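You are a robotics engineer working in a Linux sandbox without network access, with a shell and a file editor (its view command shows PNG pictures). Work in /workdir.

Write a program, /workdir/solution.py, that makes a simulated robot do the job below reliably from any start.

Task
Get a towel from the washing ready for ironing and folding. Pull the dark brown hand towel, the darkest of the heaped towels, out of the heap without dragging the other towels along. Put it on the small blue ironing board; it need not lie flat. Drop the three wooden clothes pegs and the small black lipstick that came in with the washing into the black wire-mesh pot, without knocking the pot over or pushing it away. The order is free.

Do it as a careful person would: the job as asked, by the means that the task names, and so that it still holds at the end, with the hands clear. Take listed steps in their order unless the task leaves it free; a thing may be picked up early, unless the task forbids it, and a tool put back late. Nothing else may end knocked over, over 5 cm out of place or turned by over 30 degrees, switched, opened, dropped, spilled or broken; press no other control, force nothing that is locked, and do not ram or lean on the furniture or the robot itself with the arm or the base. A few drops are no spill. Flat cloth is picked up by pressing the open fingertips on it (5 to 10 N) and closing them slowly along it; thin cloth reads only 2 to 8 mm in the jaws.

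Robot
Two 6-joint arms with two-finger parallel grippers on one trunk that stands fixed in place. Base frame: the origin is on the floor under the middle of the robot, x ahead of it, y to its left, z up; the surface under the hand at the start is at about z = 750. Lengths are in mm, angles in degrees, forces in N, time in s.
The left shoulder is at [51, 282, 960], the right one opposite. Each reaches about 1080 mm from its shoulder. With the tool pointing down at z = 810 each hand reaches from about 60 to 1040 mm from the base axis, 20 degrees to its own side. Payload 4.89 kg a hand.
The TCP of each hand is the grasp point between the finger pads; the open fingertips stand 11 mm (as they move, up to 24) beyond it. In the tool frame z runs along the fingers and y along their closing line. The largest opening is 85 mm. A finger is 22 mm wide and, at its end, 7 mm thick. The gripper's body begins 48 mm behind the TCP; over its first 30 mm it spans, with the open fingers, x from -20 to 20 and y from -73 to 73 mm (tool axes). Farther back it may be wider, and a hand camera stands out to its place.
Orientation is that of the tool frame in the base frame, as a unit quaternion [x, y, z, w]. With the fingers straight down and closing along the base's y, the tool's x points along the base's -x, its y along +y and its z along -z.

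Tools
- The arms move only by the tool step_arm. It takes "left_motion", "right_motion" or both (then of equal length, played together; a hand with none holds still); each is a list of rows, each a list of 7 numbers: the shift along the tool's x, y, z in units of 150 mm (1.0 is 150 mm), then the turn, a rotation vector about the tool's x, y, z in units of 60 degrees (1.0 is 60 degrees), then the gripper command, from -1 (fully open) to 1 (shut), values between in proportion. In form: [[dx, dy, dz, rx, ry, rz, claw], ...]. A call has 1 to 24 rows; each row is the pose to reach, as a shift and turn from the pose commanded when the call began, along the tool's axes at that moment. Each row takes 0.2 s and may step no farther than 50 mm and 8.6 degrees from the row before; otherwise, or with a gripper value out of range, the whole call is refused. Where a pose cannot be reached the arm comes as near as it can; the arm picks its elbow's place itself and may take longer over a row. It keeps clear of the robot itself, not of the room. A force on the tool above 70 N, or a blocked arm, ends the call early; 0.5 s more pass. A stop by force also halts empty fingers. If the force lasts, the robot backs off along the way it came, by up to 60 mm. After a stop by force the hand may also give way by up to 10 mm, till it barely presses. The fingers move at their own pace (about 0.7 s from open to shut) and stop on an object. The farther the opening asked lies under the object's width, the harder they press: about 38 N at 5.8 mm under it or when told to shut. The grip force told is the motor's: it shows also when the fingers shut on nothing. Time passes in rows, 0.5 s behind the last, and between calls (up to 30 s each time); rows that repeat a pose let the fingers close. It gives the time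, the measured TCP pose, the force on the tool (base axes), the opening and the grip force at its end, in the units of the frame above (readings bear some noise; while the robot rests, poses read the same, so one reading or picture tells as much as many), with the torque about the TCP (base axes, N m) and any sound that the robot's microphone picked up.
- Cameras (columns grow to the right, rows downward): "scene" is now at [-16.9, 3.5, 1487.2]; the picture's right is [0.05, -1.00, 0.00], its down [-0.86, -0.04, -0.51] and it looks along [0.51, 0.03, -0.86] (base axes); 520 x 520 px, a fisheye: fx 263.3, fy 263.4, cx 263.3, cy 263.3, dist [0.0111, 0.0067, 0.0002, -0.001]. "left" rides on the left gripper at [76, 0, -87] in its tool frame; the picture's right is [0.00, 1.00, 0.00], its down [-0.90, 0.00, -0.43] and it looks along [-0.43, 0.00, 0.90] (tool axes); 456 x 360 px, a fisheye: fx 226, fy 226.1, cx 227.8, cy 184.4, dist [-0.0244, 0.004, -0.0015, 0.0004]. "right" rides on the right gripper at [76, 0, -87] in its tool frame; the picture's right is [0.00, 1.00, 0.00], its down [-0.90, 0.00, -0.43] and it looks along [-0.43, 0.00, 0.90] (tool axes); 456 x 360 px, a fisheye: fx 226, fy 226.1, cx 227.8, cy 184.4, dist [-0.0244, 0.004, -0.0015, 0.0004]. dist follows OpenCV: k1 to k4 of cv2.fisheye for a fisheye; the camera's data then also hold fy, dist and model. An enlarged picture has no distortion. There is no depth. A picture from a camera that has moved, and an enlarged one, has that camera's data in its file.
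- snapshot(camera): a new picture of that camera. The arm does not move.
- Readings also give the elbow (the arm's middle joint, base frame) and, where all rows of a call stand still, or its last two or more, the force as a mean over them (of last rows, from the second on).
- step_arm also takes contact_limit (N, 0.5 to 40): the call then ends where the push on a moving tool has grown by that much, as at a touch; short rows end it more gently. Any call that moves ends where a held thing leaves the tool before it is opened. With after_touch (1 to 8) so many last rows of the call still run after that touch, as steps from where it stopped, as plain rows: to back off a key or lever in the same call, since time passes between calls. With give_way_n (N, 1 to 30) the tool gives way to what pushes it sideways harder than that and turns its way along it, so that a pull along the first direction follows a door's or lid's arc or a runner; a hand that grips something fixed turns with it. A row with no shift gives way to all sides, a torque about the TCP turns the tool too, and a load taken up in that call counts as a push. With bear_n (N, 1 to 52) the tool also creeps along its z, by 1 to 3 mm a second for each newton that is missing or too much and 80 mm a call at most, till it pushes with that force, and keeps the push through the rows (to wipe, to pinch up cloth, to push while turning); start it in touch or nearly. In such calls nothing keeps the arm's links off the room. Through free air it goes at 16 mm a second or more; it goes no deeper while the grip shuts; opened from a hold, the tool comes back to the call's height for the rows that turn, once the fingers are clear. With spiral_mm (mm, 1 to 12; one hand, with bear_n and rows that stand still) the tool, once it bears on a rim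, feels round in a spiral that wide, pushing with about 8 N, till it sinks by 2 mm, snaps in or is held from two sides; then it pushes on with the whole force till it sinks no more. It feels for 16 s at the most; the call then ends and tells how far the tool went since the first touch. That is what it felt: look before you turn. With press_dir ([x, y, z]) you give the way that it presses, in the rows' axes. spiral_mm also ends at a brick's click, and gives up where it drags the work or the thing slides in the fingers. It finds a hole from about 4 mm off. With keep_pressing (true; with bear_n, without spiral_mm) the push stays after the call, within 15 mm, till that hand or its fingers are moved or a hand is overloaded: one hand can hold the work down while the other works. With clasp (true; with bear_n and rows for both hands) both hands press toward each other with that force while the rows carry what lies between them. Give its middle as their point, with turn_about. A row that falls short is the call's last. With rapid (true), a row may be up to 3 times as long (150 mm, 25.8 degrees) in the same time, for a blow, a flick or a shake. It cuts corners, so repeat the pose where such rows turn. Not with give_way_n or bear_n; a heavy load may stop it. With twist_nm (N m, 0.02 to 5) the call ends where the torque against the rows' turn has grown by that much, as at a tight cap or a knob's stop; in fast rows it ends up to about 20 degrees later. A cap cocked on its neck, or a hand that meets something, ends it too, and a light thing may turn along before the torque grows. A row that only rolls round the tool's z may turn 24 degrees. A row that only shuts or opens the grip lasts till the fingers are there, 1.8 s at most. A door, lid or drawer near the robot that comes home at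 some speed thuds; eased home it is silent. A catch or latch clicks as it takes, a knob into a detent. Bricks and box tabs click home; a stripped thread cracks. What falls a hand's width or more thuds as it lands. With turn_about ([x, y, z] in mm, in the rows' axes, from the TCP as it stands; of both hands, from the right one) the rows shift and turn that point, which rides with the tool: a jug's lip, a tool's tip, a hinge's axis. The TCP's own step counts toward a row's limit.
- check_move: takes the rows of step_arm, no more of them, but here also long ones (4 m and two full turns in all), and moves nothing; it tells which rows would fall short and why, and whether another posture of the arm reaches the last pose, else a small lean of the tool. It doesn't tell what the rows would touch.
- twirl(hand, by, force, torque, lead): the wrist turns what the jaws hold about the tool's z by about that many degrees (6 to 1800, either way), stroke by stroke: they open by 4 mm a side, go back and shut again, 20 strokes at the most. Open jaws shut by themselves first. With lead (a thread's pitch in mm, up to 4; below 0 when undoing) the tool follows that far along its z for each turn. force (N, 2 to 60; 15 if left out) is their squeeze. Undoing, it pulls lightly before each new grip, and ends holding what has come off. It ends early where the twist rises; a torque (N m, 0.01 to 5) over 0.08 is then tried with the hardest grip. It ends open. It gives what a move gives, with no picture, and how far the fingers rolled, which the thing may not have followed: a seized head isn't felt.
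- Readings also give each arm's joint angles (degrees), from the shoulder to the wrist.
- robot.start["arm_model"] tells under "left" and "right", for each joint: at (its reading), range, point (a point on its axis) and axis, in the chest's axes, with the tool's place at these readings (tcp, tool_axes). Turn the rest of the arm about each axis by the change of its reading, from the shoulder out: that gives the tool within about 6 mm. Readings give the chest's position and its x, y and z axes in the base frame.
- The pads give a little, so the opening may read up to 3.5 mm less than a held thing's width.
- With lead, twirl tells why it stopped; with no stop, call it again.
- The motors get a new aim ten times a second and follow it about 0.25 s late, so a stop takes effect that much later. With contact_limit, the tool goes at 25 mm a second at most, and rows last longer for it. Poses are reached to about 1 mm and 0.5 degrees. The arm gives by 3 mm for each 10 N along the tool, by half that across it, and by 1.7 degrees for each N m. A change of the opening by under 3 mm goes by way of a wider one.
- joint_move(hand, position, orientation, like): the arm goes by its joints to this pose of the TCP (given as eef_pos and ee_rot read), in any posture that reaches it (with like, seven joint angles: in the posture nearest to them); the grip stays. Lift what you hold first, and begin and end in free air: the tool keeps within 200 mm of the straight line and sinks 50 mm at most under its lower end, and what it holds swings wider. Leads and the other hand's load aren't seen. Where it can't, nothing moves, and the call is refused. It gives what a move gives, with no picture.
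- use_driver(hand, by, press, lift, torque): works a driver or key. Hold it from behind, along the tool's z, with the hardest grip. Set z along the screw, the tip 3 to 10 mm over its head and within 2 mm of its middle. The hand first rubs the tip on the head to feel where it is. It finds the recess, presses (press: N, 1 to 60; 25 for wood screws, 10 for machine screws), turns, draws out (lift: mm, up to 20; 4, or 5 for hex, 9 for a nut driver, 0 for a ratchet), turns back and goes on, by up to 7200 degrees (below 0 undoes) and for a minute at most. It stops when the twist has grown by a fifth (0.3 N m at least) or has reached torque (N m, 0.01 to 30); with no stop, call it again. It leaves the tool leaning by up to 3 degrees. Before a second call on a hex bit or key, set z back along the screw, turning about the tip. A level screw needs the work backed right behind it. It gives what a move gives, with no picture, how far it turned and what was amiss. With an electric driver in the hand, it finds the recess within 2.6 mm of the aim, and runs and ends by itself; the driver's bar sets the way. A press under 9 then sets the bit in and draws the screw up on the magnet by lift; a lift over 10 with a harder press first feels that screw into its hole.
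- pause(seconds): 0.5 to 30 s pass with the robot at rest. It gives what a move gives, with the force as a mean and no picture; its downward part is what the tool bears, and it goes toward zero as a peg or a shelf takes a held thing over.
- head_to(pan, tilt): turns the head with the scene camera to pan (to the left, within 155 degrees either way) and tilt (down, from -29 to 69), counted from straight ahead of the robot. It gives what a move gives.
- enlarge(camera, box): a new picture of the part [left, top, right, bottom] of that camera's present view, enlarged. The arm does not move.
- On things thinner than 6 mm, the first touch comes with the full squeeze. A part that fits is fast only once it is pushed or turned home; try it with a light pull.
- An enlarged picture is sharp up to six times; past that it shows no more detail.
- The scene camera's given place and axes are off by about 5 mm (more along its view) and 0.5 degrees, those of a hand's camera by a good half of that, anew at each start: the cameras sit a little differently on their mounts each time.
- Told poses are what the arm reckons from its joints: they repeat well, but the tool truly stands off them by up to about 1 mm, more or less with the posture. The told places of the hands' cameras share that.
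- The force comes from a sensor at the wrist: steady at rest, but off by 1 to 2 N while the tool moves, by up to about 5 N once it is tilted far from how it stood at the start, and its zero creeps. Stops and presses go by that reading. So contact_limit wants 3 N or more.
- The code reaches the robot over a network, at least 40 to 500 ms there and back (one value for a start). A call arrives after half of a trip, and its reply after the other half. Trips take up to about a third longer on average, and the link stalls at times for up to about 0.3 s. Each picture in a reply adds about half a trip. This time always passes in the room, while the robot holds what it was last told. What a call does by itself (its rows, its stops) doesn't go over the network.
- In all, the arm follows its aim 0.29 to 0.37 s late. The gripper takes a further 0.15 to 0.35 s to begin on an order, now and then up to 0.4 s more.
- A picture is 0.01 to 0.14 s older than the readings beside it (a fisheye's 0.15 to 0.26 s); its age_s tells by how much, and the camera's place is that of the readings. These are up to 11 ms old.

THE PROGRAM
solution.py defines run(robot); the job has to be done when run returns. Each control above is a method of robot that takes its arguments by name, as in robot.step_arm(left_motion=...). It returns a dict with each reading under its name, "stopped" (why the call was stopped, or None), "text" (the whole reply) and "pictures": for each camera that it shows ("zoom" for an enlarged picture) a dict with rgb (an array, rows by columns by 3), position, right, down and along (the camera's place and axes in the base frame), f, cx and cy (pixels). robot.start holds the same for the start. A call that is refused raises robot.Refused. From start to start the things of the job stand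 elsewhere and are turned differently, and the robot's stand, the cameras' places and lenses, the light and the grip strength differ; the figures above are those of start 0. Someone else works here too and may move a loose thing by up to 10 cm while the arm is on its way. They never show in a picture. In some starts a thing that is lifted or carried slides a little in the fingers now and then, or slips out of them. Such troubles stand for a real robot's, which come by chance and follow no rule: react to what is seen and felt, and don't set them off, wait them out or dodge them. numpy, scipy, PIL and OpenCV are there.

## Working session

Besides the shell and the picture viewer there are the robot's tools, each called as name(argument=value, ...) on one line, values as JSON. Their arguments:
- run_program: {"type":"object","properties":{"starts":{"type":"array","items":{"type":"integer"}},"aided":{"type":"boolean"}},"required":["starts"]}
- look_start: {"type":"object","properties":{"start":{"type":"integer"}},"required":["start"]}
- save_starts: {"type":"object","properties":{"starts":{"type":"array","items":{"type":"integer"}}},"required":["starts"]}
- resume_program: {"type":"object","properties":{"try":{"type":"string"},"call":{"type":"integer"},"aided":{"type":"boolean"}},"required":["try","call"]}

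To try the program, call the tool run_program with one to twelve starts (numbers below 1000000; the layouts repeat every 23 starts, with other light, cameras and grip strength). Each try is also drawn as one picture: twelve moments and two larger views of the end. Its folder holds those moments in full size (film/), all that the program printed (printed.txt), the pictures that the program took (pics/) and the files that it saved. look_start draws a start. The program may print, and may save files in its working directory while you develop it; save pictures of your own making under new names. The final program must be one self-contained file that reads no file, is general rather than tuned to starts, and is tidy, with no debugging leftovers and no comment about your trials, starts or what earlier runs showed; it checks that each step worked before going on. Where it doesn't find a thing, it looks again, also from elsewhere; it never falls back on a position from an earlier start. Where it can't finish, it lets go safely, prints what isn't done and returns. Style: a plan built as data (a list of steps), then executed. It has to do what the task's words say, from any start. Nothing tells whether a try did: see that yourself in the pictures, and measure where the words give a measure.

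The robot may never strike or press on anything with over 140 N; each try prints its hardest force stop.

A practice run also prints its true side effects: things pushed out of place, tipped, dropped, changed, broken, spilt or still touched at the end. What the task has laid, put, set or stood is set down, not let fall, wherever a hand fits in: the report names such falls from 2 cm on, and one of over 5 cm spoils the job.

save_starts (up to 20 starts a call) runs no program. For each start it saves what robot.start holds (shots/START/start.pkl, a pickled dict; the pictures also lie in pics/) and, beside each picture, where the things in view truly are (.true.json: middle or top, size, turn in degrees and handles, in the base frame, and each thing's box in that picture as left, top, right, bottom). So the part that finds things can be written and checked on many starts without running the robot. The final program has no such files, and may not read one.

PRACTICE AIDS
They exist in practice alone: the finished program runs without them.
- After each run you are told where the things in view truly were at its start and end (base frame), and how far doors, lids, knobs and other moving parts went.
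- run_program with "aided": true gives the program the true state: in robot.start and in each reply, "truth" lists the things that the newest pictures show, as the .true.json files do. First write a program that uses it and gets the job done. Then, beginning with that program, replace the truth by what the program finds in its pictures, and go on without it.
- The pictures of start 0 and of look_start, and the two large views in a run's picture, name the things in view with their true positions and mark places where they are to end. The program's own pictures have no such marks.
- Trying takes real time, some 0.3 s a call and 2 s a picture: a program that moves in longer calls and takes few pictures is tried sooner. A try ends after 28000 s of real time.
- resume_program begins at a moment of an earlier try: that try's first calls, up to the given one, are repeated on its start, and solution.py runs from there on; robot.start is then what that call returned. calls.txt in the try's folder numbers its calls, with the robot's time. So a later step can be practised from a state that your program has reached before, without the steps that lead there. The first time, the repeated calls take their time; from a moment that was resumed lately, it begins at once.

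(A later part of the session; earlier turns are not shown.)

```bash
cd /workdir; sed -n 1,560p dev/main.py
```

```text
"""Sort the washing: pegs and lipstick into the mesh pot, the dark towel onto the ironing board.

Lengths are in mm, angles in degrees, forces in N; places are in the robot's base frame.
"""
import itertools
import math
from collections import Counter, namedtuple
from contextlib import suppress
from functools import lru_cache, partial

import cv2
import numpy as np
from scipy import ndimage
from scipy.spatial.transform import Rotation

# A pose of the TCP: fingers down, turned by yaw about the vertical, then by tilt about the
# closing line. A positive tilt raises the hand camera, a negative one points the fingers ahead.
Pose = namedtuple("Pose", "xyz yaw tilt")
Kind = namedtuple("Kind", "name length width height")
Thing = namedtuple("Thing", "kind xy angle")
Towels = namedtuple("Towels", "view dark loose others")
Carry = namedtuple("Carry", "hang drift")
Grip = namedtuple("Grip", "cost opening skew tilt firm")
Grasp = namedtuple("Grasp", "cost arm thing pose grip")
Step = namedtuple("Step", "goal action done tries essential", defaults=[False])

PEG = Kind("clothes peg", 72.0, 15.0, 10.0)
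LIPSTICK = Kind("lipstick", 56.0, 14.0, 14.0)
WANTED = {PEG: 3, LIPSTICK: 1}

# A firm grip goes across a small thing's width, near its middle. A makeshift one, by its tip or
# lengthwise, fits in close beside the board or the pot, but serves only to move it into the open.
FIRM_GRIPS = [Grip((skew / 32) ** 2 + (tilt / 28) ** 2 + abs(opening - 36) / 200,
                   opening, skew, tilt, firm=True)
              for opening in (36.0, 25.0, 46.0)
              for skew in (0, -15, 15, -30, 30) for tilt in (0, -12, -24)]
MAKESHIFT_GRIPS = [Grip(2.0 + abs(skew) / 60 + (tilt / 50) ** 2,
                        opening, square + skew, tilt, firm=False)
                   for opening, square in ((25.0, 0), (36.0, 0), (72.0, 90), (85.0, 90))
                   for skew in (0, -15, 15, -30, 30) for tilt in (0, -12, 12, -24, 24)]

# How far pinched cloth hangs below the TCP, and how far toward the board it is lifted.
WHOLE_TOWEL = Carry(hang=345.0, drift=-20.0)
LOOSE_END = Carry(hang=225.0, drift=90.0)

TABLE_Z = 750.0
BOARD_TOP = TABLE_Z + 50.0
BOARD_SLAB = 18.0
POT_TOP = TABLE_Z + 98.0
POT_RADIUS = 41.0
HEAP_TOP = TABLE_Z + 160.0

TRAVEL_Z = POT_TOP + 72.0   # at this TCP height the hand and a small load pass over the pot
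LOOK_Z = BOARD_TOP + 35.0   # the TCP's height for the last look at a small thing
SEARCH_Z = TABLE_Z + 280.0
WRIST_RADIUS = 60.0
FULL_OPENING = 85.0
PINCH_OPENING = 66.0
EMPTY_GAP = 1.2
GRIP_DEPTH = 18.0           # from the TCP along the fingers to the middle of a small thing
DROP_YAW, DROP_TILT = -90.0, 55.0
HEAD_TILT = 46.0
SLOW_BATCH = 5              # rows a call while the fingers pinch or cloth is pulled
PARKED = {"left": Pose(np.array([480.0, 360.0, 1180.0]), 0.0, 0.0),
          "right": Pose(np.array([480.0, -620.0, 1180.0]), 0.0, 0.0)}


class Setback(Exception):
    """A step did not work out and may be tried again."""


# ---------------------------------------------------------------- geometry

def heading(angle):
    return np.array([math.cos(math.radians(angle)), math.sin(math.radians(angle))])


def apart(one, other):
    """The level distance between two places."""
    return math.hypot(one[0] - other[0], one[1] - other[1])


def around(xy, reach):
    return np.asarray(xy[:2]) - reach, np.asarray(xy[:2]) + reach


def orientation(pose):
    return Rotation.from_euler("ZY", [pose.yaw, 180.0 + pose.tilt], degrees=True)


def at_height(pose, z):
    return pose._replace(xyz=np.append(pose.xyz[:2], z))


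def shifted(pose, shift):
    return pose._replace(xyz=pose.xyz + shift)


def alike(one, other):
    """Whether two poses differ, but for their heights, by no more than a small correction."""
    return apart(one.xyz, other.xyz) < 25 and abs(one.yaw - other.yaw) < 35


def between(start, end, count):
    """Evenly spaced poses after start, up to and including end."""
    return [Pose(*(a + (b - a) * (i + 1) / count for a, b in zip(start, end)))
            for i in range(count)]


def bar_coordinates(xy, centre, angle):
    """Distances along and across a bar from its middle."""
    return (xy - centre) @ heading(angle), (xy - centre) @ heading(angle + 90)


def outside(xy, thing):
    """How far points lie outside a small thing's outline (below zero: inside)."""
    along, across = np.abs(bar_coordinates(xy, thing.xy, thing.angle))
    return np.maximum(along - thing.kind.length / 2, across - thing.kind.width / 2)


def fingertip(opening):
    """How far the fingertips stand beyond the TCP; they advance on an arc as they close."""
    return math.sqrt(57.5 ** 2 - (opening / 2 - 5.5) ** 2) - 33.0


def finger_parts(opening):
    """The corners, in the tool frame, of convex pieces that enclose fingers and palm."""
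    y, z = opening / 2, fingertip(opening)
    outlines = [(11.0, [(y, z), (y + 7.5, z), (y + 7.5, z - 38), (y, z - 38)]),
                (9.0, [(y + 7, z - 5), (y + 14, z - 12), (y + 16, z - 42), (y + 7, z - 42)]),
                (20.0, [(y, z - 38), (y + 15, z - 38), (30, -70), (8, -70)]),
                (14.0, [(y + 12, z - 42), (y + 30, z - 45), (70, -66), (70, -90)]),
                (30.0, [(0, -62), (38, -62), (38, -80), (0, -80)])]
    return [np.array([(x, side * a, b) for x in (-half, half) for a, b in outline])
            for half, outline in outlines for side in (-1, 1)]


@lru_cache
def hand_points(opening):
    """Points all over the hand and its camera, in the tool frame."""
    camera = np.array(list(itertools.product((38, 98), (-22, 22), (-72, -115))), float)
    points = [(a + (b - a) * share)
              for part in finger_parts(opening) + [camera]
              for a, b in itertools.combinations(part, 2) for share in (0, 0.5, 1)]
    return np.unique(np.round(points, 1), axis=0)


class Board:
    """The ironing board's outline, seen from above."""

    def __init__(self, outline):
        self.outline = outline
        self.low, self.high = outline.min(axis=0), outline.max(axis=0)
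        self.area = cv2.contourArea(outline.astype(np.float32))
        # The middle of the full-width part; the board narrows toward its left end.
        self.middle = (self.low + self.high) / 2 - (0.0, 50.0)

    def distance(self, xy):
        """How far points lie outside the outline (below zero: inside)."""
        edges = np.roll(self.outline, -1, axis=0) - self.outline
        normals = edges[:, ::-1] * (1, -1) / np.linalg.norm(edges, axis=1, keepdims=True)
        return (xy @ normals.T - (normals * self.outline).sum(axis=1)).max(axis=-1)


class Room:
    """The parts of the workplace, told from where the board is first seen."""

    def __init__(self, board):
        self.front_x = board.low[0] - 410.0     # the counter's front edge
        self.counter = (np.array([self.front_x, board.low[1] - 175.0]), board.high + (0.0, 300.0))
        self.towel_area = (board.low - (115.0, 480.0), board.high + (70.0, 40.0))
        self.heap_y = board.low[1] - 300.0      # to the right of this lies the body of the heap
        self.trolley_corner = np.array([board.low[0] - 25.0, board.high[1] + 190.0])

    def trolley_distance(self, xy):
        return np.linalg.norm(np.maximum(self.trolley_corner - xy, 0.0), axis=-1)


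# ---------------------------------------------------------------- pictures

def project(picture, points):
    """Pixel places (column, row) of points in the base frame."""
    offset = np.asarray(points, float) - picture["position"]
    x, y, z = (offset @ picture[axis] for axis in ("right", "down", "along"))
    if picture.get("model") == "fisheye":
        radius = np.hypot(x, y) + 1e-9
        angle = np.arctan2(radius, z)
        scale = angle * np.polyval([*picture["dist"][::-1], 1.0], angle ** 2) / radius
    else:
        scale = 1.0 / np.maximum(z, 1e-3)
    return np.stack([picture["cx"] + picture["f"] * x * scale,
                     picture["cy"] + picture.get("fy", picture["f"]) * y * scale], axis=-1)


def masked(picture, solids=()):
    """The picture with a mask "clear" that leaves out these convex solids and the lens's rim."""
    rows, columns = np.indices(picture["rgb"].shape[:2])
    clear = picture.get("clear", np.ones(rows.shape, np.uint8)).copy()
    if picture.get("model") == "fisheye":
        clear[np.hypot(columns - picture["cx"], rows - picture["cy"]) > 0.97 * picture["f"]] = 0
    for corners in solids:
        outline = cv2.convexHull(np.clip(project(picture, corners), -9999, 9999).astype(np.int32))
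        cv2.fillConvexPoly(clear, outline, 0)
        cv2.polylines(clear, [outline], True, 0, 7)
    return {**picture, "clear": clear}


def corrected(picture, offset):
    """The picture with its camera's place moved by this offset."""
    return {**picture, "position": np.add(picture["position"], offset)}


def pot_solid(pot):
    return [(*(pot + (POT_RADIUS + 3) * heading(angle)), z)
            for angle in range(0, 360, 15) for z in (TABLE_Z, POT_TOP)]


def ramp(values, low, high):
    return np.clip((values - low) / (high - low), 0.0, 1.0).astype(np.float32)


class TopView:
    """A picture redrawn on a level plane, with its colours told against the counter's."""

    def __init__(self, picture, z, area, cell, blur, counter_from_y=-np.inf):
        self.cell = cell
        x, y = np.meshgrid(*(np.arange(low, high, cell) for low, high in zip(*area)),
                           indexing="ij")
        self.xy = np.dstack([x, y])
        pixels = project(picture, np.dstack([x, y, np.full_like(x, z)])).astype(np.float32)
        self.seen = cv2.remap(picture["clear"], pixels, None, cv2.INTER_NEAREST) > 0
        rgb = cv2.remap(picture["rgb"].astype(np.float32), pixels, None, cv2.INTER_LINEAR,
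                        borderMode=cv2.BORDER_REPLICATE)
        colour = np.log(ndimage.gaussian_filter(rgb, (blur / cell, blur / cell, 0)) + 3.0)
        shown = colour[self.seen & (y > counter_from_y)]
        if len(shown):
            # The counter is the brightest large surface.
            low, high = np.percentile(shown[:, 0], [78, 95], method="nearest")
            colour -= np.median(shown[(shown[:, 0] >= low) & (shown[:, 0] <= high)], axis=0)
        colour[~self.seen] = 0.0
        self.light = colour.mean(axis=2)
        self.warmth = colour[..., 0] - colour[..., 2]
        self.purple = (colour[..., 0] + colour[..., 2]) / 2 - colour[..., 1]

    def disc(self, diameter):
        size = int(diameter / self.cell) | 1
        return cv2.getStructuringElement(cv2.MORPH_ELLIPSE, (size, size))

    def opened(self, mask, diameter):
        """The mask without its parts narrower than diameter."""
        return cv2.morphologyEx(mask.astype(np.uint8), cv2.MORPH_OPEN, self.disc(diameter)) > 0

    def area(self, mask):
        return mask.sum() * self.cell ** 2

    def depth(self, mask):
        """How far each cell lies inside the mask."""
        return ndimage.distance_transform_edt(np.pad(mask, 1))[1:-1, 1:-1] * self.cell

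    def largest(self, mask, least_area):
        """The mask's largest patch, or None if that is too small."""
        labels, count = ndimage.label(mask)
        areas = np.bincount(labels.ravel(), minlength=2)[1:] * self.cell ** 2
        return labels == areas.argmax() + 1 if count and areas.max() >= least_area else None


# ---------------------------------------------------------------- finding things

def find_board(picture):
    """The large blue patch; its top and its underside must both fall within the blue."""
    area = ((450.0, -500.0), (1250.0, 550.0))
    top, under = (TopView(picture, z, area, 2.5, blur=3.0)
                  for z in (BOARD_TOP, BOARD_TOP - BOARD_SLAB))
    blue = [(view.warmth < -0.13) & (view.purple < 0.03) & (view.light > -0.8)
            for view in (top, under)]
    patch = top.largest(top.opened(blue[0] & blue[1], 25), 20000)
    if patch is None:
        return None
    hull = cv2.convexHull(top.xy[patch].astype(np.float32))
    return Board(cv2.approxPolyDP(hull, 3.0, True)[:, 0].astype(float))


def find_pot(picture, area, least_score=0.58):
    """The middle of the pot: a thin dark ring of the pot's size at the height of its rim."""
    margin = POT_RADIUS + 8
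    view = TopView(picture, POT_TOP - 2, (area[0] - margin, area[1] + margin), 1.5, blur=0.7)
    pad = int(margin / view.cell)
    rows, columns = view.light.shape

    def sample(layer, radius, angle):
        i, j = np.round(radius * heading(angle) / view.cell).astype(int) + pad
        return layer[i:i + rows - 2 * pad, j:j + columns - 2 * pad]

    angles = range(0, 360, 6)
    total = seen = 0.0
    for angle in angles:
        inner, ring, outer = (sample(view.light, POT_RADIUS + gap, angle) for gap in (-10, -2, 4))
        visible = sample(view.seen, POT_RADIUS - 2, angle) & sample(view.seen, margin - 4, angle)
        contrast = 0.7 * ramp(outer - ring, 0.1, 0.6) + 0.3 * ramp(inner - ring, 0.05, 0.4)
        total, seen = total + visible * contrast, seen + visible
    share = seen / len(angles)
    # The less of the ring is in view, the clearer it has to be.
    score = total / len(angles) / np.maximum(share, 0.4) - 0.3 * (1 - share)
    score = ndimage.gaussian_filter(score, 0.7)
    best = np.unravel_index(score.argmax(), score.shape)
    return view.xy[best[0] + pad, best[1] + pad] if score[best] > least_score else None


def fit_bar(thing, xy, evidence):
    """The thing moved and turned onto the evidence near it, and that evidence's length."""
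    for _ in range(3):
        along, across = np.abs(bar_coordinates(xy, thing.xy, thing.angle))
        body = (along < thing.kind.length / 2 + 14) & (across < thing.kind.width / 2 + 3)
        points, weights = xy[body], evidence[body] + 1e-6
        spread = np.cov(points.T, aweights=weights)
        angle = math.degrees(math.atan2(2 * spread[0, 1], spread[0, 0] - spread[1, 1])) / 2
        centre = np.average(points, axis=0, weights=weights)
        ends = np.percentile((points[weights >= weights.max() / 2] - centre) @ heading(angle),
                             [1, 99])
        thing = Thing(thing.kind, centre + ends.mean() * heading(angle), angle)
    return thing, ends[1] - ends[0]


def find_bars(view, evidence, kind):
    """Bars of this kind's size that the evidence fills, with lit or shaded counter round them."""
    reach = int((kind.length / 2 + 20) / view.cell)
    grid = np.dstack(np.mgrid[-reach:reach + 1, -reach:reach + 1]) * view.cell
    angles = range(0, 180, 10)
    scores = []
    for angle in angles:
        distance = outside(grid, Thing(kind, 0.0, angle))
        body, border = distance <= 0, (distance > 3) & (distance < 9)
        kernel = body / body.sum() - 0.8 * border / border.sum()
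        scores.append(cv2.filter2D(evidence, -1, kernel, borderType=cv2.BORDER_CONSTANT))
    best, score = np.argmax(scores, axis=0), np.max(scores, axis=0)
    plain = view.seen & (view.warmth < 0.2)
    things = []
    while score.max() > 0.45:
        cell = np.unravel_index(score.argmax(), score.shape)
        window = tuple(slice(max(index - reach, 0), index + reach + 1) for index in cell)
        xy = view.xy[window]
        thing, length = fit_bar(Thing(kind, view.xy[cell], angles[best[cell]]), xy,
                                evidence[window])
        distance = outside(xy, thing)
        score[window][distance < kind.width / 2 + 2] = score[cell] = 0.0
        surround = view.light[window][plain[window] & (distance > 5) & (distance < 15)]
        lit, shaded = (view.area(surround > light) / (20 * (kind.length + kind.width + 40))
                       for light in (-0.7, -1.1))
        if 0.7 < length / kind.length < 1.2 and (lit > 0.62 or shaded > 0.76):
            things.append(thing)
    return things


def find_small_things(picture, area, pot):
    """Pegs (wood-coloured bars) and the lipstick (a black bar) outside the pot."""
    picture = masked(picture, [] if pot is None else [pot_solid(pot)])
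    view = TopView(picture, TABLE_Z + 6, area, 1.5, blur=0.8)
    wood = ramp(view.warmth, 0.11, 0.3) * (view.light > -1.3)
    shade = cv2.morphologyEx(view.light, cv2.MORPH_BLACKHAT, view.disc(45))
    black = ramp(shade, 0.45, 0.85) * (view.warmth < 0.35)
    return find_bars(view, wood, PEG) + find_bars(view, black, LIPSTICK)


def find_towels(picture, room, board):
    """Masks of the dark towel, of its part off the board and of the other towels, or None.

    The dark brown towel is no darker than the shadows of the others, but they are bluish or
    mauve. As the light shifts all these hues, it is told against the body of the heap.
    """
    z = TABLE_Z + 20
    view = TopView(picture, z, room.towel_area, 2.0, blur=3.5, counter_from_y=room.heap_y + 130)
    blue = (view.warmth < -0.13) & (view.purple < 0.0)
    cloth = view.opened((view.light < -0.45) & ~blue, 26)
    smooth = partial(ndimage.gaussian_filter, sigma=9 / view.cell)
    brown = smooth(cloth * (view.warmth - view.purple + 0.07 * view.light))
    brown /= smooth(cloth.astype(float)) + 1e-6
    heap = cloth & (view.xy[..., 1] < room.heap_y)
    heap_hue = np.median(brown[heap]) if view.area(heap) > 3000 else -np.inf
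    foreign = brown < heap_hue + 0.05
    for _ in range(2):
        closed = ~view.opened(~(cloth & foreign), 44)
        others = ndimage.binary_propagation(closed & heap, mask=closed)
        dark = view.largest(view.opened(cloth & ~others, 30), 5000)
        if dark is None:
            return None
        # With the towel roughly known, the line is drawn anew between its looks and the heap's.
        pale = view.light > np.median(view.light[dark]) + 0.55
        share = np.where(pale, 0.6, 0.42)
        foreign = brown < (1 - share) * heap_hue + share * np.median(brown[dark])
    # Cloth is off the board where the line of sight misses the space that a pile on it fills.
    camera = picture["position"]
    sights = [camera[:2] + (view.xy - camera[:2]) * (camera[2] - level) / (camera[2] - z)
              for level in np.linspace(BOARD_TOP - BOARD_SLAB, BOARD_TOP + 90, 5)]
    off_board = np.min([board.distance(xy) for xy in sights], axis=0) > 12
    no_shadow = view.light < 0.6 * np.median(view.light[dark])
    return Towels(view, dark, view.opened(dark & off_board & no_shadow, 24), others)


def finger_offset(picture, tcp, rotation, opening):
    """How far the hand camera truly stands off its told place along the closing line.

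    The fingers are mirror images, so their axis of symmetry in the picture marks the tool's.
    """
    tip = tcp + rotation.apply([11.0, 0.0, fingertip(opening) - 12])
    (column, row), (edge, _) = project(picture, [tip, tip + rotation.apply([0, opening / 2, 0])])
    band = np.log(picture["rgb"][int(row) - 10:int(row) + 10].mean(axis=(0, 2)) + 3.0)
    span = np.arange(edge - column - 6, edge - column + 36)
    shifts = np.arange(-16.0, 16.0, 0.25)
    right, left = (np.interp(column + shifts[:, None] + side * span, np.arange(len(band)), band)
                   for side in (1, -1))
    shift = shifts[np.abs(right - left).sum(axis=1).argmin()]
    return -shift * opening / 2 / (edge - column)


# ---------------------------------------------------------------- choosing how to grip

def crowding(distances, wanted):
    """A cost that is nought with the wanted clearance and one at a touch."""
    return max(0.0, 1.0 - np.min(distances, initial=wanted) / wanted) ** 2


def space_round(xy, pot, board):
    """How far a place lies from the nearer of pot and board."""
    return min(board.distance(xy), apart(xy, pot) - POT_RADIUS)


def grasp_options(thing, neighbours, pot, board):
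    """Ways to take a small thing, as (cost, pose, grip).

    The hand may be skewed, leaned or set off the middle to keep clear of what is near.
    """
    cramped = space_round(thing.xy, pot, board) < 70
    grips = FIRM_GRIPS + MAKESHIFT_GRIPS if cramped else FIRM_GRIPS
    for grip, turn in itertools.product(grips, (0, 180)):
        pose = Pose(np.zeros(3), thing.angle + turn + grip.skew, grip.tilt)
        if board.distance(thing.xy - 35 * heading(pose.yaw)) < 5:
            continue    # the board would hide the thing from the hand camera
        points = orientation(pose).apply(hand_points(grip.opening))
        tcp_z = TABLE_Z - points[:, 2].min()
        tips, under_board_top, under_pot_top = (
            points[tcp_z + points[:, 2] < z, :2]
            for z in (TABLE_Z + 4.9, BOARD_TOP + 6, POT_TOP + 8))
        off = 14 if grip.firm or abs(grip.skew) > 45 else thing.kind.length / 2 - 1
        for along, across in itertools.product((0, -off, off), (0.0, -2.5, 2.5)):
            xy = (thing.xy + along * heading(thing.angle) + across * heading(thing.angle + 90)
                  - tips.mean(axis=0))
            to_thing = outside(xy + tips, thing)
            to_pot = np.linalg.norm(xy + under_pot_top - pot, axis=1) - POT_RADIUS
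            to_board = board.distance(xy + under_board_top)
            if to_pot.min() < 6 or to_thing.min() < 1.5 or to_board.min() < -12:
                continue
            cost = (4 * crowding(to_pot, 28) + 2 * crowding(to_board, 25) + crowding(to_board, 4)
                    + 2 * crowding(to_thing, 6)
                    + 2 * sum(crowding(outside(xy + tips, other), 6) for other in neighbours)
                    + grip.cost + abs(along) / 70 + abs(across) / 50)
            yield cost, pose._replace(xyz=np.append(xy, tcp_z)), grip


def choose_pinch(towels, board, by_edge):
    """The place and yaw at which the open fingers come down on the dark towel alone, or None.

    A folded towel comes along in one piece when one finger starts at its very edge and so gathers
    all the layers. Otherwise both fingers go on the cloth, near the board and far from the heap.
    """
    view, to_board = towels.view, board.distance(towels.view.xy)
    to_others = view.depth(~towels.others)
    clearance = np.minimum(to_others, np.abs(to_board)) - 12
    room = np.minimum(view.depth(towels.dark), clearance)
    unshaded = towels.dark & (view.light < np.median(view.light[towels.dark]) / 2)
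    inside = view.depth(unshaded) - view.depth(~unshaded)
    off_edge = np.where((clearance > 8) & (view.depth(view.seen) > 10), np.abs(inside + 5), 99.0)

    def under_finger(layer, side, yaw, beyond, reach=14):
        tips = [side * (PINCH_OPENING / 2 + 4) * heading(yaw + 90) + along * heading(yaw)
                for along in (-reach, reach)]
        return [ndimage.shift(layer, -tip / view.cell, order=1, cval=beyond) for tip in tips]

    choices = []
    for yaw in range(-30, 31, 6):
        least = np.min([under_finger(room, side, yaw, -99) for side in (-1, 0)], axis=(0, 1))
        if by_edge:
            score = (least - 2 * np.max(under_finger(off_edge, 1, yaw, 99), axis=0)
                     - np.max(under_finger(off_edge, 1, yaw, 99, reach=32), axis=0).clip(0, 20))
        else:
            least = np.minimum(least, np.min(under_finger(room, 1, yaw, -99), axis=0))
            off_board = (least > 8) & (to_board > 0)
            safety = np.minimum(to_others, 110) - np.minimum(to_board, 110)
            score = np.minimum(least, 18) + off_board * (30 + safety / 6)
        best = np.unravel_index(score.argmax(), score.shape)
        choices.append((score[best] - abs(yaw) / 5, least[best], tuple(view.xy[best]), yaw))
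    score, least, xy, yaw = max(choices)
    return (np.array(xy), yaw) if score > -12 and least > 3 else None


# ---------------------------------------------------------------- the robot

class Rig:
    """The robot with its latest readings and its scene camera."""

    def __init__(self, robot):
        self.robot = robot
        self.readings = dict(robot.start)
        self.scene_offset = np.zeros(3)

    def call(self, control, **arguments):
        try:
            reply = getattr(self.robot, control)(**arguments)
        except self.robot.Refused as refusal:
            self.read_again()
            raise Setback(f"the robot refused: {refusal}") from refusal
        self.readings.update(reply)
        return reply

    def read_again(self):
        """Fresh readings, as a call that was broken off may have moved the robot."""
        for _ in range(3):
            with suppress(self.robot.Refused):
                self.readings.update(self.robot.pause(seconds=0.5))
                return

    def snapshot(self, camera):
        return masked(self.call("snapshot", camera=camera)["pictures"][camera])

    def scene(self):
        return corrected(self.snapshot("scene"), self.scene_offset)

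    def enlarge(self, picture, area):
        """The part of the scene picture that shows this area of the counter, enlarged."""
        pixels = project(picture, [(x, y, TABLE_Z) for x, y in itertools.product(*zip(*area))])
        box = np.clip([pixels.min(axis=0), pixels.max(axis=0)], 0, picture["rgb"].shape[1::-1])
        reply = self.call("enlarge", camera="scene", box=box.astype(int).ravel().tolist())
        return corrected(masked(reply["pictures"]["zoom"]), self.scene_offset)


class Arm:
    """One arm with its gripper and its hand camera."""

    def __init__(self, rig, name, trolley_distance):
        self.rig, self.name, self.trolley_distance = rig, name, trolley_distance
        self.model = {key: np.array(value, float)
                      for key, value in rig.readings["arm_model"][name].items()}
        self.chest = np.array(rig.readings["chest position"], float)
        self.shoulder = self.chest + self.model["point"][0]
        self.opening = FULL_OPENING
        self.source = None          # while the hand holds something: the pose to put it back in
        self.camera_offsets = []

    def reading(self, name):
        return np.array(self.rig.readings[f"{self.name}_{name}"], float)

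    @property
    def rotation(self):
        return Rotation.from_quat(self.reading("ee_rot"))

    @property
    def pose(self):
        """The measured pose; the first and last joints tell which whole turn its yaw is in."""
        axes, angles = self.rotation.as_matrix(), self.reading("joint angles")
        yaw = math.degrees(math.atan2(-axes[0, 1], axes[1, 1]))
        return Pose(self.reading("eef_pos"), yaw + 360 * round((angles[6] - angles[0] - yaw) / 360),
```

```bash
cd /workdir; sed -n 560,1130p dev/main.py
```

```text
        return Pose(self.reading("eef_pos"), yaw + 360 * round((angles[6] - angles[0] - yaw) / 360),
                    math.degrees(math.atan2(axes[2, 0], -axes[2, 2])))

    @property
    def holding(self):
        return self.source is not None and self.reading("finger_gap") > EMPTY_GAP

    def bearing(self, xy):
        return math.degrees(math.atan2(xy[1] - self.shoulder[1], xy[0] - self.shoulder[0]))

    def chain(self, angles):
        """The joints' places and axes, and the tool's place and axes, at these joint angles."""
        turn, shift, places, axes = np.eye(3), self.chest, [], []
        for point, axis, change in zip(self.model["point"], self.model["axis"],
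                                       np.radians(angles - self.model["at"])):
            places.append(turn @ point + shift)
            axes.append(turn @ axis)
            step = cv2.Rodrigues(axes[-1] * change)[0]
            turn, shift = step @ turn, step @ (shift - places[-1]) + places[-1]
        return (np.array(places), np.array(axes),
                turn @ self.model["tcp"] + shift, turn @ self.model["tool_axes"].T)

    def joint_places(self, goal):
        """Where the joints come to lie at this pose; None if it is not well within reach."""
        angles, (low, high) = self.reading("joint angles"), self.model["range"].T
        margin = np.minimum(14.0, (high - low) / 2)
        for pose in between(self.pose, goal, 16) + [goal] * 10:
            places, axes, tcp, turn = self.chain(angles)
            twist = cv2.Rodrigues(orientation(pose).as_matrix() @ turn.T)[0].ravel()
            error = np.append(pose.xyz - tcp, 300 * twist)
            effect = np.hstack([np.cross(axes, tcp - places), 300 * axes])
            change = np.linalg.solve(effect @ effect.T + 200 * np.eye(len(angles)), effect @ error)
            angles = np.clip(angles + np.degrees(change).clip(-25, 25), low + margin, high - margin)
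        return places if np.linalg.norm(error) < 2 else None

    def clearance(self, pose):
        """How far wrist and hand keep from the trolley at this pose; None if it is out of reach."""
        joints = self.joint_places(pose)
        if joints is None:
            return None
        hand = pose.xyz + orientation(pose).apply(hand_points(FULL_OPENING))
        return min(self.trolley_distance(joints) - WRIST_RADIUS, self.trolley_distance(hand))

    def can_take(self, pose):
        return (self.clearance(pose) or 0.0) > 25

    def can_lift(self, pose):
        return self.can_take(pose) and self.can_take(at_height(pose, TRAVEL_Z))

    def reaching(self, xy, z, yaw=None):
        """The pose at this place with the fingers pointing ahead no more than the reach needs."""
        for tilt in range(0, -61, -5):
            pose = Pose(np.append(xy, z), self.bearing(xy) if yaw is None else yaw, tilt)
            if self.joint_places(pose) is not None:
                return pose
        raise Setback(f"the {self.name} arm does not reach {np.round(xy)}")

    def play(self, rows, **options):
        """Send rows of (shift, turn, opening); returns why the robot stopped, or None."""
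        motion = [[*(shift / 150).tolist(), *(turn / 60).tolist(), 1 - 2 * opening / FULL_OPENING]
                  for shift, turn, opening in rows]
        end = self.reading("eef_pos") + self.rotation.apply(rows[-1][0])
        try:
            reply = self.rig.call("step_arm", **{f"{self.name}_motion": motion}, **options)
        except Setback:
            if np.linalg.norm(self.reading("eef_pos") - end) > 10:
                raise
            return None
        return reply["stopped"]

    def move(self, *way, stride=40.0, batch=16, **options):
        """Move through these poses in straight lines; returns why the robot stopped, or None."""
        poses, last = [], self.pose
        for goal in way:
            strides = max(np.linalg.norm(goal.xyz - last.xyz) / stride,
                          math.hypot(goal.yaw - last.yaw, goal.tilt - last.tilt) / 7)
            poses += between(last, goal, math.ceil(strides))
            last = goal
        poses.append(last)
        for first in range(0, len(poses), batch):
            here, to_tool = self.reading("eef_pos"), self.rotation.inv()
            stopped = self.play([(to_tool.apply(pose.xyz - here),
                                  (to_tool * orientation(pose)).as_rotvec(degrees=True),
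                                  self.opening) for pose in poses[first:first + batch]], **options)
            if stopped:
                return stopped
        return None

    def go(self, *way, **options):
        """Move, and make sure that the hand has arrived with whatever it held."""
        stopped = self.move(*way, **options)
        if self.source is not None and not self.holding:
            raise Setback("it slipped out of the fingers")
        if stopped or np.linalg.norm(self.pose.xyz - way[-1].xyz) > 10:
            raise Setback(f"the {self.name} hand did not get there ({stopped or 'fell short'})")

    def route(self, goal):
        """A way that passes over the pot and, where the wrist swings out, round the trolley."""
        start, end = (at_height(pose, max(pose.xyz[2], TRAVEL_Z)) for pose in (self.pose, goal))
        for detour in np.outer(range(4), (-45.0, -60.0, 0.0)):
            turning = [shifted(pose, detour) for pose in (start, end)]
            clearances = [self.clearance(pose) for pose in between(*turning, 10)[:-1]]
            if all(clearance is None or clearance > 8 for clearance in clearances):
                break
        return [start, *turning, end, goal]

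    def travel(self, goal):
        self.go(*self.route(goal))

    def lower(self, goal, stride):
        """Move toward a pose until the hand touches something; returns whether it did."""
        return self.move(goal, stride=stride, contact_limit=4) is not None

    def grip(self, *openings, **options):
        """Take the fingers through these openings with the hand at rest."""
        self.opening = float(openings[-1])
        self.play([(np.zeros(3), np.zeros(3), float(opening)) for opening in openings], **options)

    def pinch(self, force):
        """Shut the fingers slowly while their tips press on what they touch."""
        openings = [self.opening, *np.linspace(self.opening, 0, 11), 0, 0, 0]
        for first in range(0, len(openings), SLOW_BATCH):
            self.grip(*openings[first:first + SLOW_BATCH], bear_n=force)
        self.source = self.pose
        if not self.holding:
            raise Setback("the fingers caught nothing")

    def release(self, opening):
        self.source = None
        self.grip(opening)

    def put_back(self):
        """Set down what the hand holds at its source, and open the fingers."""
        if self.holding:
            height = max(self.pose.xyz[2], TRAVEL_Z)
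            self.move(*self.route(at_height(self.source, height)), at_height(self.source, TRAVEL_Z))
        if self.holding:
            self.lower(self.source, stride=5)
        if self.opening == 0:
            self.release(np.clip(self.reading("finger_gap") + 16, 36.0, FULL_OPENING))

    def park(self):
        """Take the hand out of the scene camera's view of the counter."""
        if np.linalg.norm(self.pose.xyz - PARKED[self.name].xyz) > 10:
            self.travel(PARKED[self.name])

    def look(self):
        """A picture of the hand camera, with its place corrected and the fingers masked."""
        picture = self.rig.snapshot(self.name)
        tcp, rotation, gap = self.reading("eef_pos"), self.rotation, self.reading("finger_gap")
        if self.source is None and gap > 20:
            self.camera_offsets.append(finger_offset(picture, tcp, rotation, gap))
        if self.camera_offsets:
            picture = corrected(picture, rotation.apply([0.0, np.median(self.camera_offsets), 0.0]))
        parts = finger_parts(gap)
        if self.holding:
            parts.append(list(itertools.product((-50, 50), (-gap / 2, gap / 2), (10, 26))))
        return masked(picture, [tcp + rotation.apply(part) for part in parts])


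# ---------------------------------------------------------------- the job

class Job:
    """What is known of the scene, and the actions that change it."""

    def __init__(self, robot):
        self.rig = Rig(robot)
        self.arms = [Arm(self.rig, name, self.trolley_distance) for name in ("left", "right")]
        self.left, self.right = self.arms
        self.room = self.board = self.pot = self.towels = None
        self.things = []            # the small things seen outside the pot
        self.mirages = []           # what the scene camera showed and a closer look did not
        self.tried = []             # the grasps that have not led to the pot
        self.dropped = Counter()
        self.aligned = self.clear_round_pot = False

    # Looking

    def survey(self):
        """Take the hands out of the way and see where everything is."""
        self.park()
        picture = self.see_board()
        self.towels = self.find_towels(picture)
        picture = self.rig.enlarge(picture, self.room.counter)
        self.pot = find_pot(picture, self.room.counter)
        self.things = [thing for thing in self.small_things(picture, self.room.counter)
                       if all(apart(thing.xy, mirage.xy) > 15 for mirage in self.mirages)]

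    def see_board(self):
        """A scene picture; the board's outline is taken from it unless something covers it."""
        for pan in (0.0, -20.0, 20.0):
            if self.board is None:
                self.rig.call("head_to", pan=pan, tilt=HEAD_TILT)
            picture = self.rig.scene()
            board = find_board(picture)
            if self.board is None and board is not None:
                self.room, self.board = Room(board), board
            if self.board is not None:
                if board is not None and abs(board.area / self.board.area - 1) < 0.05:
                    self.board = board
                return picture
        raise Setback("the ironing board is not to be seen")

    def align_cameras(self):
        """Correct the scene camera's told place by a close look at the board's near corner."""
        self.right.travel(self.right.reaching(self.board.low + (60.0, -170.0), HEAP_TOP + 90))
        self.see_board()
        board = find_board(self.right.look())
        if board is None or apart(board.low, self.board.low) > 60:
            raise Setback("hand and head do not see the board in the same place")
        shift = board.low - self.board.low
        self.rig.scene_offset[:2] += shift
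        self.board = Board(self.board.outline + shift)
        self.room, self.aligned = Room(self.board), True
        self.survey()

    def small_things(self, picture, area):
        """The small things in a picture, but for castors, board shadow and the counter's edge."""
        return [thing for thing in find_small_things(picture, area, self.pot)
                if self.room.trolley_distance(thing.xy) > 50 and self.board.distance(thing.xy) > 5
                and thing.xy[0] > self.room.front_x + 18]

    def find_towels(self, picture):
        return find_towels(picture, self.room, self.board)

    def trolley_distance(self, points):
        """How near these points come to the trolley, as far as the room is known."""
        return math.inf if self.room is None else self.room.trolley_distance(points[:, :2]).min()

    def search(self, arm, area, find, name):
        """Look with a hand camera from several places over the area until find succeeds."""
        low, high = area
        for x, y in itertools.product(np.linspace(low[0] + 200, high[0] - 220, 2),
                                      np.linspace(high[1] - 220, low[1] + 200, 3)):
            pose = Pose(np.array([x, y, SEARCH_Z]), 0.0, 0.0)
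            if arm.can_take(pose):
                arm.opening = FULL_OPENING
                arm.travel(pose)
                found = find(arm.look())
                if found is not None:
                    return found
        raise Setback(f"no {name} is to be seen")

    def locate_pot(self):
        if self.pot is None:
            counter = self.room.counter
            self.pot = self.search(self.left, counter, partial(find_pot, area=counter), "pot")

    # The small things

    def stow(self, kind):
        """Take the handiest thing of this kind to the pot."""
        def of_kind(things):
            return [thing for thing in things if thing.kind == kind] or None

        def find(picture):
            return of_kind(self.small_things(picture, self.room.counter))

        self.locate_pot()
        self.take_to_pot(of_kind(self.things)
                         or self.search(self.left, self.room.counter, find, kind.name))
        self.survey()

    def stowed(self, kind, number):
        """Whether so many were dropped into the pot, and no more than the rest lie outside."""
        lying = sum(thing.kind == kind for thing in self.things)
        return min(self.dropped[kind], WANTED[kind] - lying) >= number

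    def inspect_pot(self):
        """Look from above at the counter behind the pot, which is hidden from the head."""
        self.locate_pot()
        # The fingers go beyond the pot, so that the camera stands right over it.
        views = [Pose(np.append(self.pot + 60 * heading(yaw), SEARCH_Z), yaw, 0.0)
                 for yaw in (0.0, 45.0, 90.0, 135.0, -90.0)]
        view = next((pose for pose in views if self.left.can_take(pose)), None)
        if view is None:
            raise Setback("the hand cannot get above the pot")
        self.left.opening = FULL_OPENING
        self.left.travel(view)
        strays = self.small_things(self.left.look(), around(self.pot, 220))
        self.clear_round_pot = not strays
        if strays:
            self.take_to_pot(strays)
            self.survey()

    def take_to_pot(self, things):
        """Drop one of these things into the pot or, if it lies cramped, first set it clear."""
        lying = self.things
        grasp = self.close_in(self.plan_grasp(things, self.arms))
        self.tried.append(grasp)
        if grasp.grip.firm:
            self.pick_up(grasp)
            self.drop_in_pot(grasp)
        else:
            self.set_clear(grasp, lying)
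        self.tried.pop()

    def plan_grasp(self, things, arms):
        """The safest grasp of any of these things; the left arm is preferred, as the nearer."""
        options = []
        for thing in things:
            neighbours = [other for other in self.things if 8 < apart(other.xy, thing.xy) < 130]
            options += [(thing, *option)
                        for option in grasp_options(thing, neighbours, self.pot, self.board)]
        grasps = []
        for arm in arms:
            present = arm.pose
            for thing, cost, pose, grip in options:
                bearing = arm.bearing(pose.xyz)
                pose = pose._replace(yaw=(pose.yaw - bearing + 180) % 360 - 180 + bearing)
                cost += abs(pose.yaw - present.yaw) / 900 + (arm is self.right)
                cost += 1.5 * sum(alike(pose, grasp.pose) for grasp in self.tried)
                grasps.append(Grasp(cost, arm, thing, pose, grip))
        barred = set()
        for grasp in sorted(grasps, key=lambda grasp: grasp.cost):
            posture = (grasp.arm, id(grasp.thing), grasp.pose.yaw, grasp.pose.tilt)
            if posture not in barred and grasp.arm.can_lift(grasp.pose):
                return grasp
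            barred.add(posture)
        raise Setback("no hand has a safe way to grip it")

    def close_in(self, grasp):
        """Come down over the thing by stages, and plan the grasp anew from each picture."""
        arm = grasp.arm
        for other in self.arms:
            if other is not arm:
                other.park()
        for height in (TRAVEL_Z, LOOK_Z, LOOK_Z, LOOK_Z):
            arm.opening = grasp.grip.opening
            arm.travel(at_height(grasp.pose, height))
            picture = arm.look()
            pot = find_pot(picture, around(self.pot, 120))
            self.pot = self.pot if pot is None else pot
            seen = self.small_things(picture, around(grasp.thing.xy, 190))
            # From close by, the fingers may hide a neighbour that the picture before showed.
            self.things = seen + [old for old in self.things if height == LOOK_Z
                                  and all(apart(old.xy, new.xy) > 12 for new in seen)]
            same = [thing for thing in seen if thing.kind == grasp.thing.kind]
            if not same:
                self.mirages.append(grasp.thing)
                self.tried.append(grasp)
                raise Setback("it is not where it was seen")
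            grasp = self.plan_grasp([min(same, key=lambda one: apart(one.xy, grasp.thing.xy))],
                                    [arm])
            if height == LOOK_Z and alike(grasp.pose, arm.pose):
                return grasp
        raise Setback("it does not stay in one place")

    def straddle(self, grasp):
        """Feel for the counter with the open fingers astride the thing."""
        arm, pose = grasp.arm, grasp.pose
        arm.opening = grasp.grip.opening
        arm.go(at_height(pose, LOOK_Z))
        touched = (arm.lower(shifted(pose, (0, 0, 18)), stride=5)
                   or arm.lower(shifted(pose, (0, 0, -8)), stride=2.5))
        if not touched or arm.pose.xyz[2] > pose.xyz[2] + 5:
            raise Setback("the fingers did not come down on the counter beside it")

    def pick_up(self, grasp):
        """Shut the fingers on the thing, just above the counter, and lift it."""
        arm, width = grasp.arm, grasp.thing.kind.width
        self.straddle(grasp)
        arm.go(shifted(arm.pose, (0, 0, fingertip(width) - fingertip(arm.opening) + 0.8)))
        arm.grip(0)
        if not 0.35 * width < arm.reading("finger_gap") < 1.5 * width:
            raise Setback("the fingers did not shut on it")
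        arm.source = arm.pose
        arm.go(shifted(arm.pose, (0, 0, 30)), stride=10)

    def set_clear(self, grasp, lying):
        """Pinch the thing however it lies, ease it from the edge and set it down in the open."""
        arm, place = grasp.arm, self.open_place(grasp, lying)
        away = max((12 * heading(angle) for angle in range(0, 360, 15)),
                   key=lambda shift: space_round(grasp.thing.xy + shift, self.pot, self.board))
        self.straddle(grasp)
        arm.pinch(force=4)
        arm.source = arm.pose._replace(xyz=np.append(place, arm.pose.xyz[2]))
        arm.go(*(shifted(arm.pose, (*away, up)) for up in (8, 60)), stride=8)
        arm.put_back()

    def open_place(self, grasp, lying):
        """A place near by, in front of the board, with space for the hand all round it."""
        def worth(xy):
            space = min(130, apart(xy, self.pot) - POT_RADIUS - 25,
                        *(apart(xy, thing.xy) + 30 for thing in lying))
            return space - apart(xy, grasp.thing.xy) / 20

        places = itertools.product(np.linspace(self.room.front_x + 150, self.board.low[0] - 120, 4),
                                   np.linspace(self.board.low[1], self.board.high[1], 12))
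        for xy in sorted(places, key=worth, reverse=True):
            if grasp.arm.can_lift(grasp.pose._replace(xyz=np.append(xy, grasp.pose.xyz[2]))):
                return xy
        raise Setback("there is no open place to set it down")

    def drop_pose(self, grasp):
        """The pose that holds the thing steeply in the pot's mouth, the fingers over the rim."""
        turn = orientation(Pose(None, DROP_YAW, DROP_TILT))
        along = (grasp.pose.xyz[:2] - grasp.thing.xy) @ heading(grasp.pose.yaw)
        along += GRIP_DEPTH * math.sin(math.radians(-grasp.pose.tilt))
        xy = self.pot + 3 * heading(DROP_YAW) - turn.apply([along, 0, GRIP_DEPTH])[:2]
        z = POT_TOP + 5 - turn.apply([0, 0, GRIP_DEPTH])[2]
        return Pose(np.append(xy, z), DROP_YAW, DROP_TILT)

    def drop_in_pot(self, grasp):
        """Find the pot's rim with the hand camera, lower the thing into it and let go."""
        arm = grasp.arm
        for back, up in ((65, 60), (65, 60), (95, 80), (60, 130), (65, 60)):
            arm.travel(shifted(self.drop_pose(grasp), np.append(back * heading(DROP_YAW), up)))
            if self.correct_pot(arm) > 30:
                continue
            arm.go(shifted(self.drop_pose(grasp), (0, 0, 60)))
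            arm.lower(self.drop_pose(grasp), stride=10)
            if arm.pose.xyz[2] > self.drop_pose(grasp).xyz[2] + 15:
                raise Setback("it does not go into the pot")
            if self.correct_pot(arm) < 8:
                arm.release(34.0)
                self.dropped[grasp.thing.kind] += 1
                arm.go(shifted(arm.pose, np.append(30 * heading(DROP_YAW), 75.0)))
                return
        raise Setback("the pot is not where it was seen")

    def correct_pot(self, arm):
        """Find the pot anew, right ahead of the hand camera; returns how far off it was."""
        pot = find_pot(arm.look(), around(self.pot, 130), least_score=0.41)
        if pot is None:
            return math.inf
        error, self.pot = apart(pot, self.pot), pot
        return error

    # The towel

    def move_towel(self):
        """Put the dark towel on the board or, if part of it is there, the end that is not."""
        arm = self.right
        self.left.park()
        towels = self.towels or self.search(arm, self.room.towel_area, self.find_towels, "towel")
        partly_laid = towels.view.area(towels.dark & ~towels.loose) > 10000
        carry = LOOSE_END if partly_laid else WHOLE_TOWEL
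        part = towels.loose if towels.loose.any() else towels.dark
        xy, yaw = self.find_pinch(arm, towels.view.xy[part].mean(axis=0), by_edge=not partly_laid)
        self.pinch_towel(arm, xy, yaw)
        self.draw_towel_out(arm, carry)
        self.see_board()
        self.lay_towel(arm, carry)
        self.survey()

    def towel_on_board(self):
        if self.towels is None:
            return False
        view, dark, loose, others = self.towels
        dragged = others & (self.board.distance(view.xy) < 25)
        return view.area(dark) > 15000 and view.area(loose | dragged) < 4000

    def toward_board(self, xy):
        return (self.board.middle - xy) / max(apart(self.board.middle, xy), 1.0)

    def find_pinch(self, arm, xy, by_edge):
        """Look at the towel from several places until there is a spot to pinch."""
        arm.opening = PINCH_OPENING
        for back, edge in ((60, by_edge), (115, by_edge), (85, False), (20, False)):
            arm.travel(arm.reaching(xy - back * heading(arm.bearing(xy)), HEAP_TOP + 90))
            towels = self.find_towels(arm.look())
            pinch = towels and choose_pinch(towels, self.board, edge)
            if pinch:
                return pinch
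        raise Setback("no free part of the dark towel is to be seen")

    def pinch_towel(self, arm, xy, yaw):
        """Press the open fingertips on the cloth and close them slowly."""
        pose = arm.reaching(xy, HEAP_TOP, yaw)
        arm.go(at_height(pose, HEAP_TOP + 20), pose)
        if not arm.lower(at_height(pose, TABLE_Z + 5), stride=5):
            raise Setback("the fingers met no cloth")
        arm.pinch(force=7)

    def draw_towel_out(self, arm, carry):
        """Pull upward, so that the towels lying on it roll back instead of coming along."""
        xy = arm.pose.xyz[:2]
        top = arm.reaching(xy + carry.drift * self.toward_board(xy), BOARD_TOP + carry.hang + 35)
        arm.go(between(arm.pose, top, 3)[0]._replace(tilt=arm.pose.tilt), top,
               stride=15, batch=SLOW_BATCH)

    def lay_towel(self, arm, carry):
        """Stand the cloth's lower end on the board and lay the rest down beyond it."""
        onward = self.toward_board(arm.source.xyz[:2])
        middle = self.board.middle - (20.0, 0.0)    # the cloth hangs on the far side of the hand
        start, end = middle - 0.3 * carry.hang * onward, middle + 55 * onward
        arm.go(arm.reaching(start, BOARD_TOP + carry.hang + 35), stride=30)
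        low = arm.reaching(end, BOARD_TOP + 120)
        arm.go(arm.reaching(start, BOARD_TOP + carry.hang - 50), low,
               stride=20, batch=2 * SLOW_BATCH)
        arm.lower(at_height(low, BOARD_TOP + 20), stride=5)
        arm.move(shifted(arm.pose, (0, 0, 8)))
        arm.release(PINCH_OPENING)
        arm.go(low, arm.reaching(end, BOARD_TOP + 180), stride=25)

    # Ending and recovering

    def park(self):
        for arm in reversed(self.arms):
            arm.park()

    def hands_clear(self):
        return all(not arm.holding and arm.pose.xyz[2] > SEARCH_Z + 50 for arm in self.arms)

    def recover(self):
        """After a setback: put back whatever is held, and take a fresh look."""
        for action in (self.left.put_back, self.right.put_back, self.survey):
            with suppress(Setback):
                action()


def make_plan(job):
    """The small things go first, so that the towel cannot cover or sweep them."""
    return [
        Step("get an overview", job.survey, lambda: job.room is not None, 2, essential=True),
        Step("align the cameras", job.align_cameras, lambda: job.aligned, 2),
        *(Step(f"drop {kind.name} {number} of {count} into the pot",
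               partial(job.stow, kind), partial(job.stowed, kind, number), 7)
          for kind, count in WANTED.items() for number in range(1, count + 1)),
        Step("make sure that nothing lies behind the pot",
             job.inspect_pot, lambda: job.clear_round_pot, 4),
        Step("put the dark towel on the ironing board", job.move_towel, job.towel_on_board, 5),
        Step("take the hands clear", job.park, job.hands_clear, 2),
    ]


def execute(plan, recover):
    """Work at each step until its check holds; returns the goals that do not hold at the end."""
    for step in plan:
        for _ in range(step.tries):
            if step.done():
                break
            try:
                step.action()
            except Setback as setback:
                print(f"Setback in the step to {step.goal}: {setback}.")
                recover()
        if step.essential and not step.done():
            break
    return [step.goal for step in plan if not step.done()]


def run(robot):
    job = Job(robot)
    undone = execute(make_plan(job), job.recover)
    print("Not done: " + "; ".join(undone) + "." if undone else "The job is done.")
```

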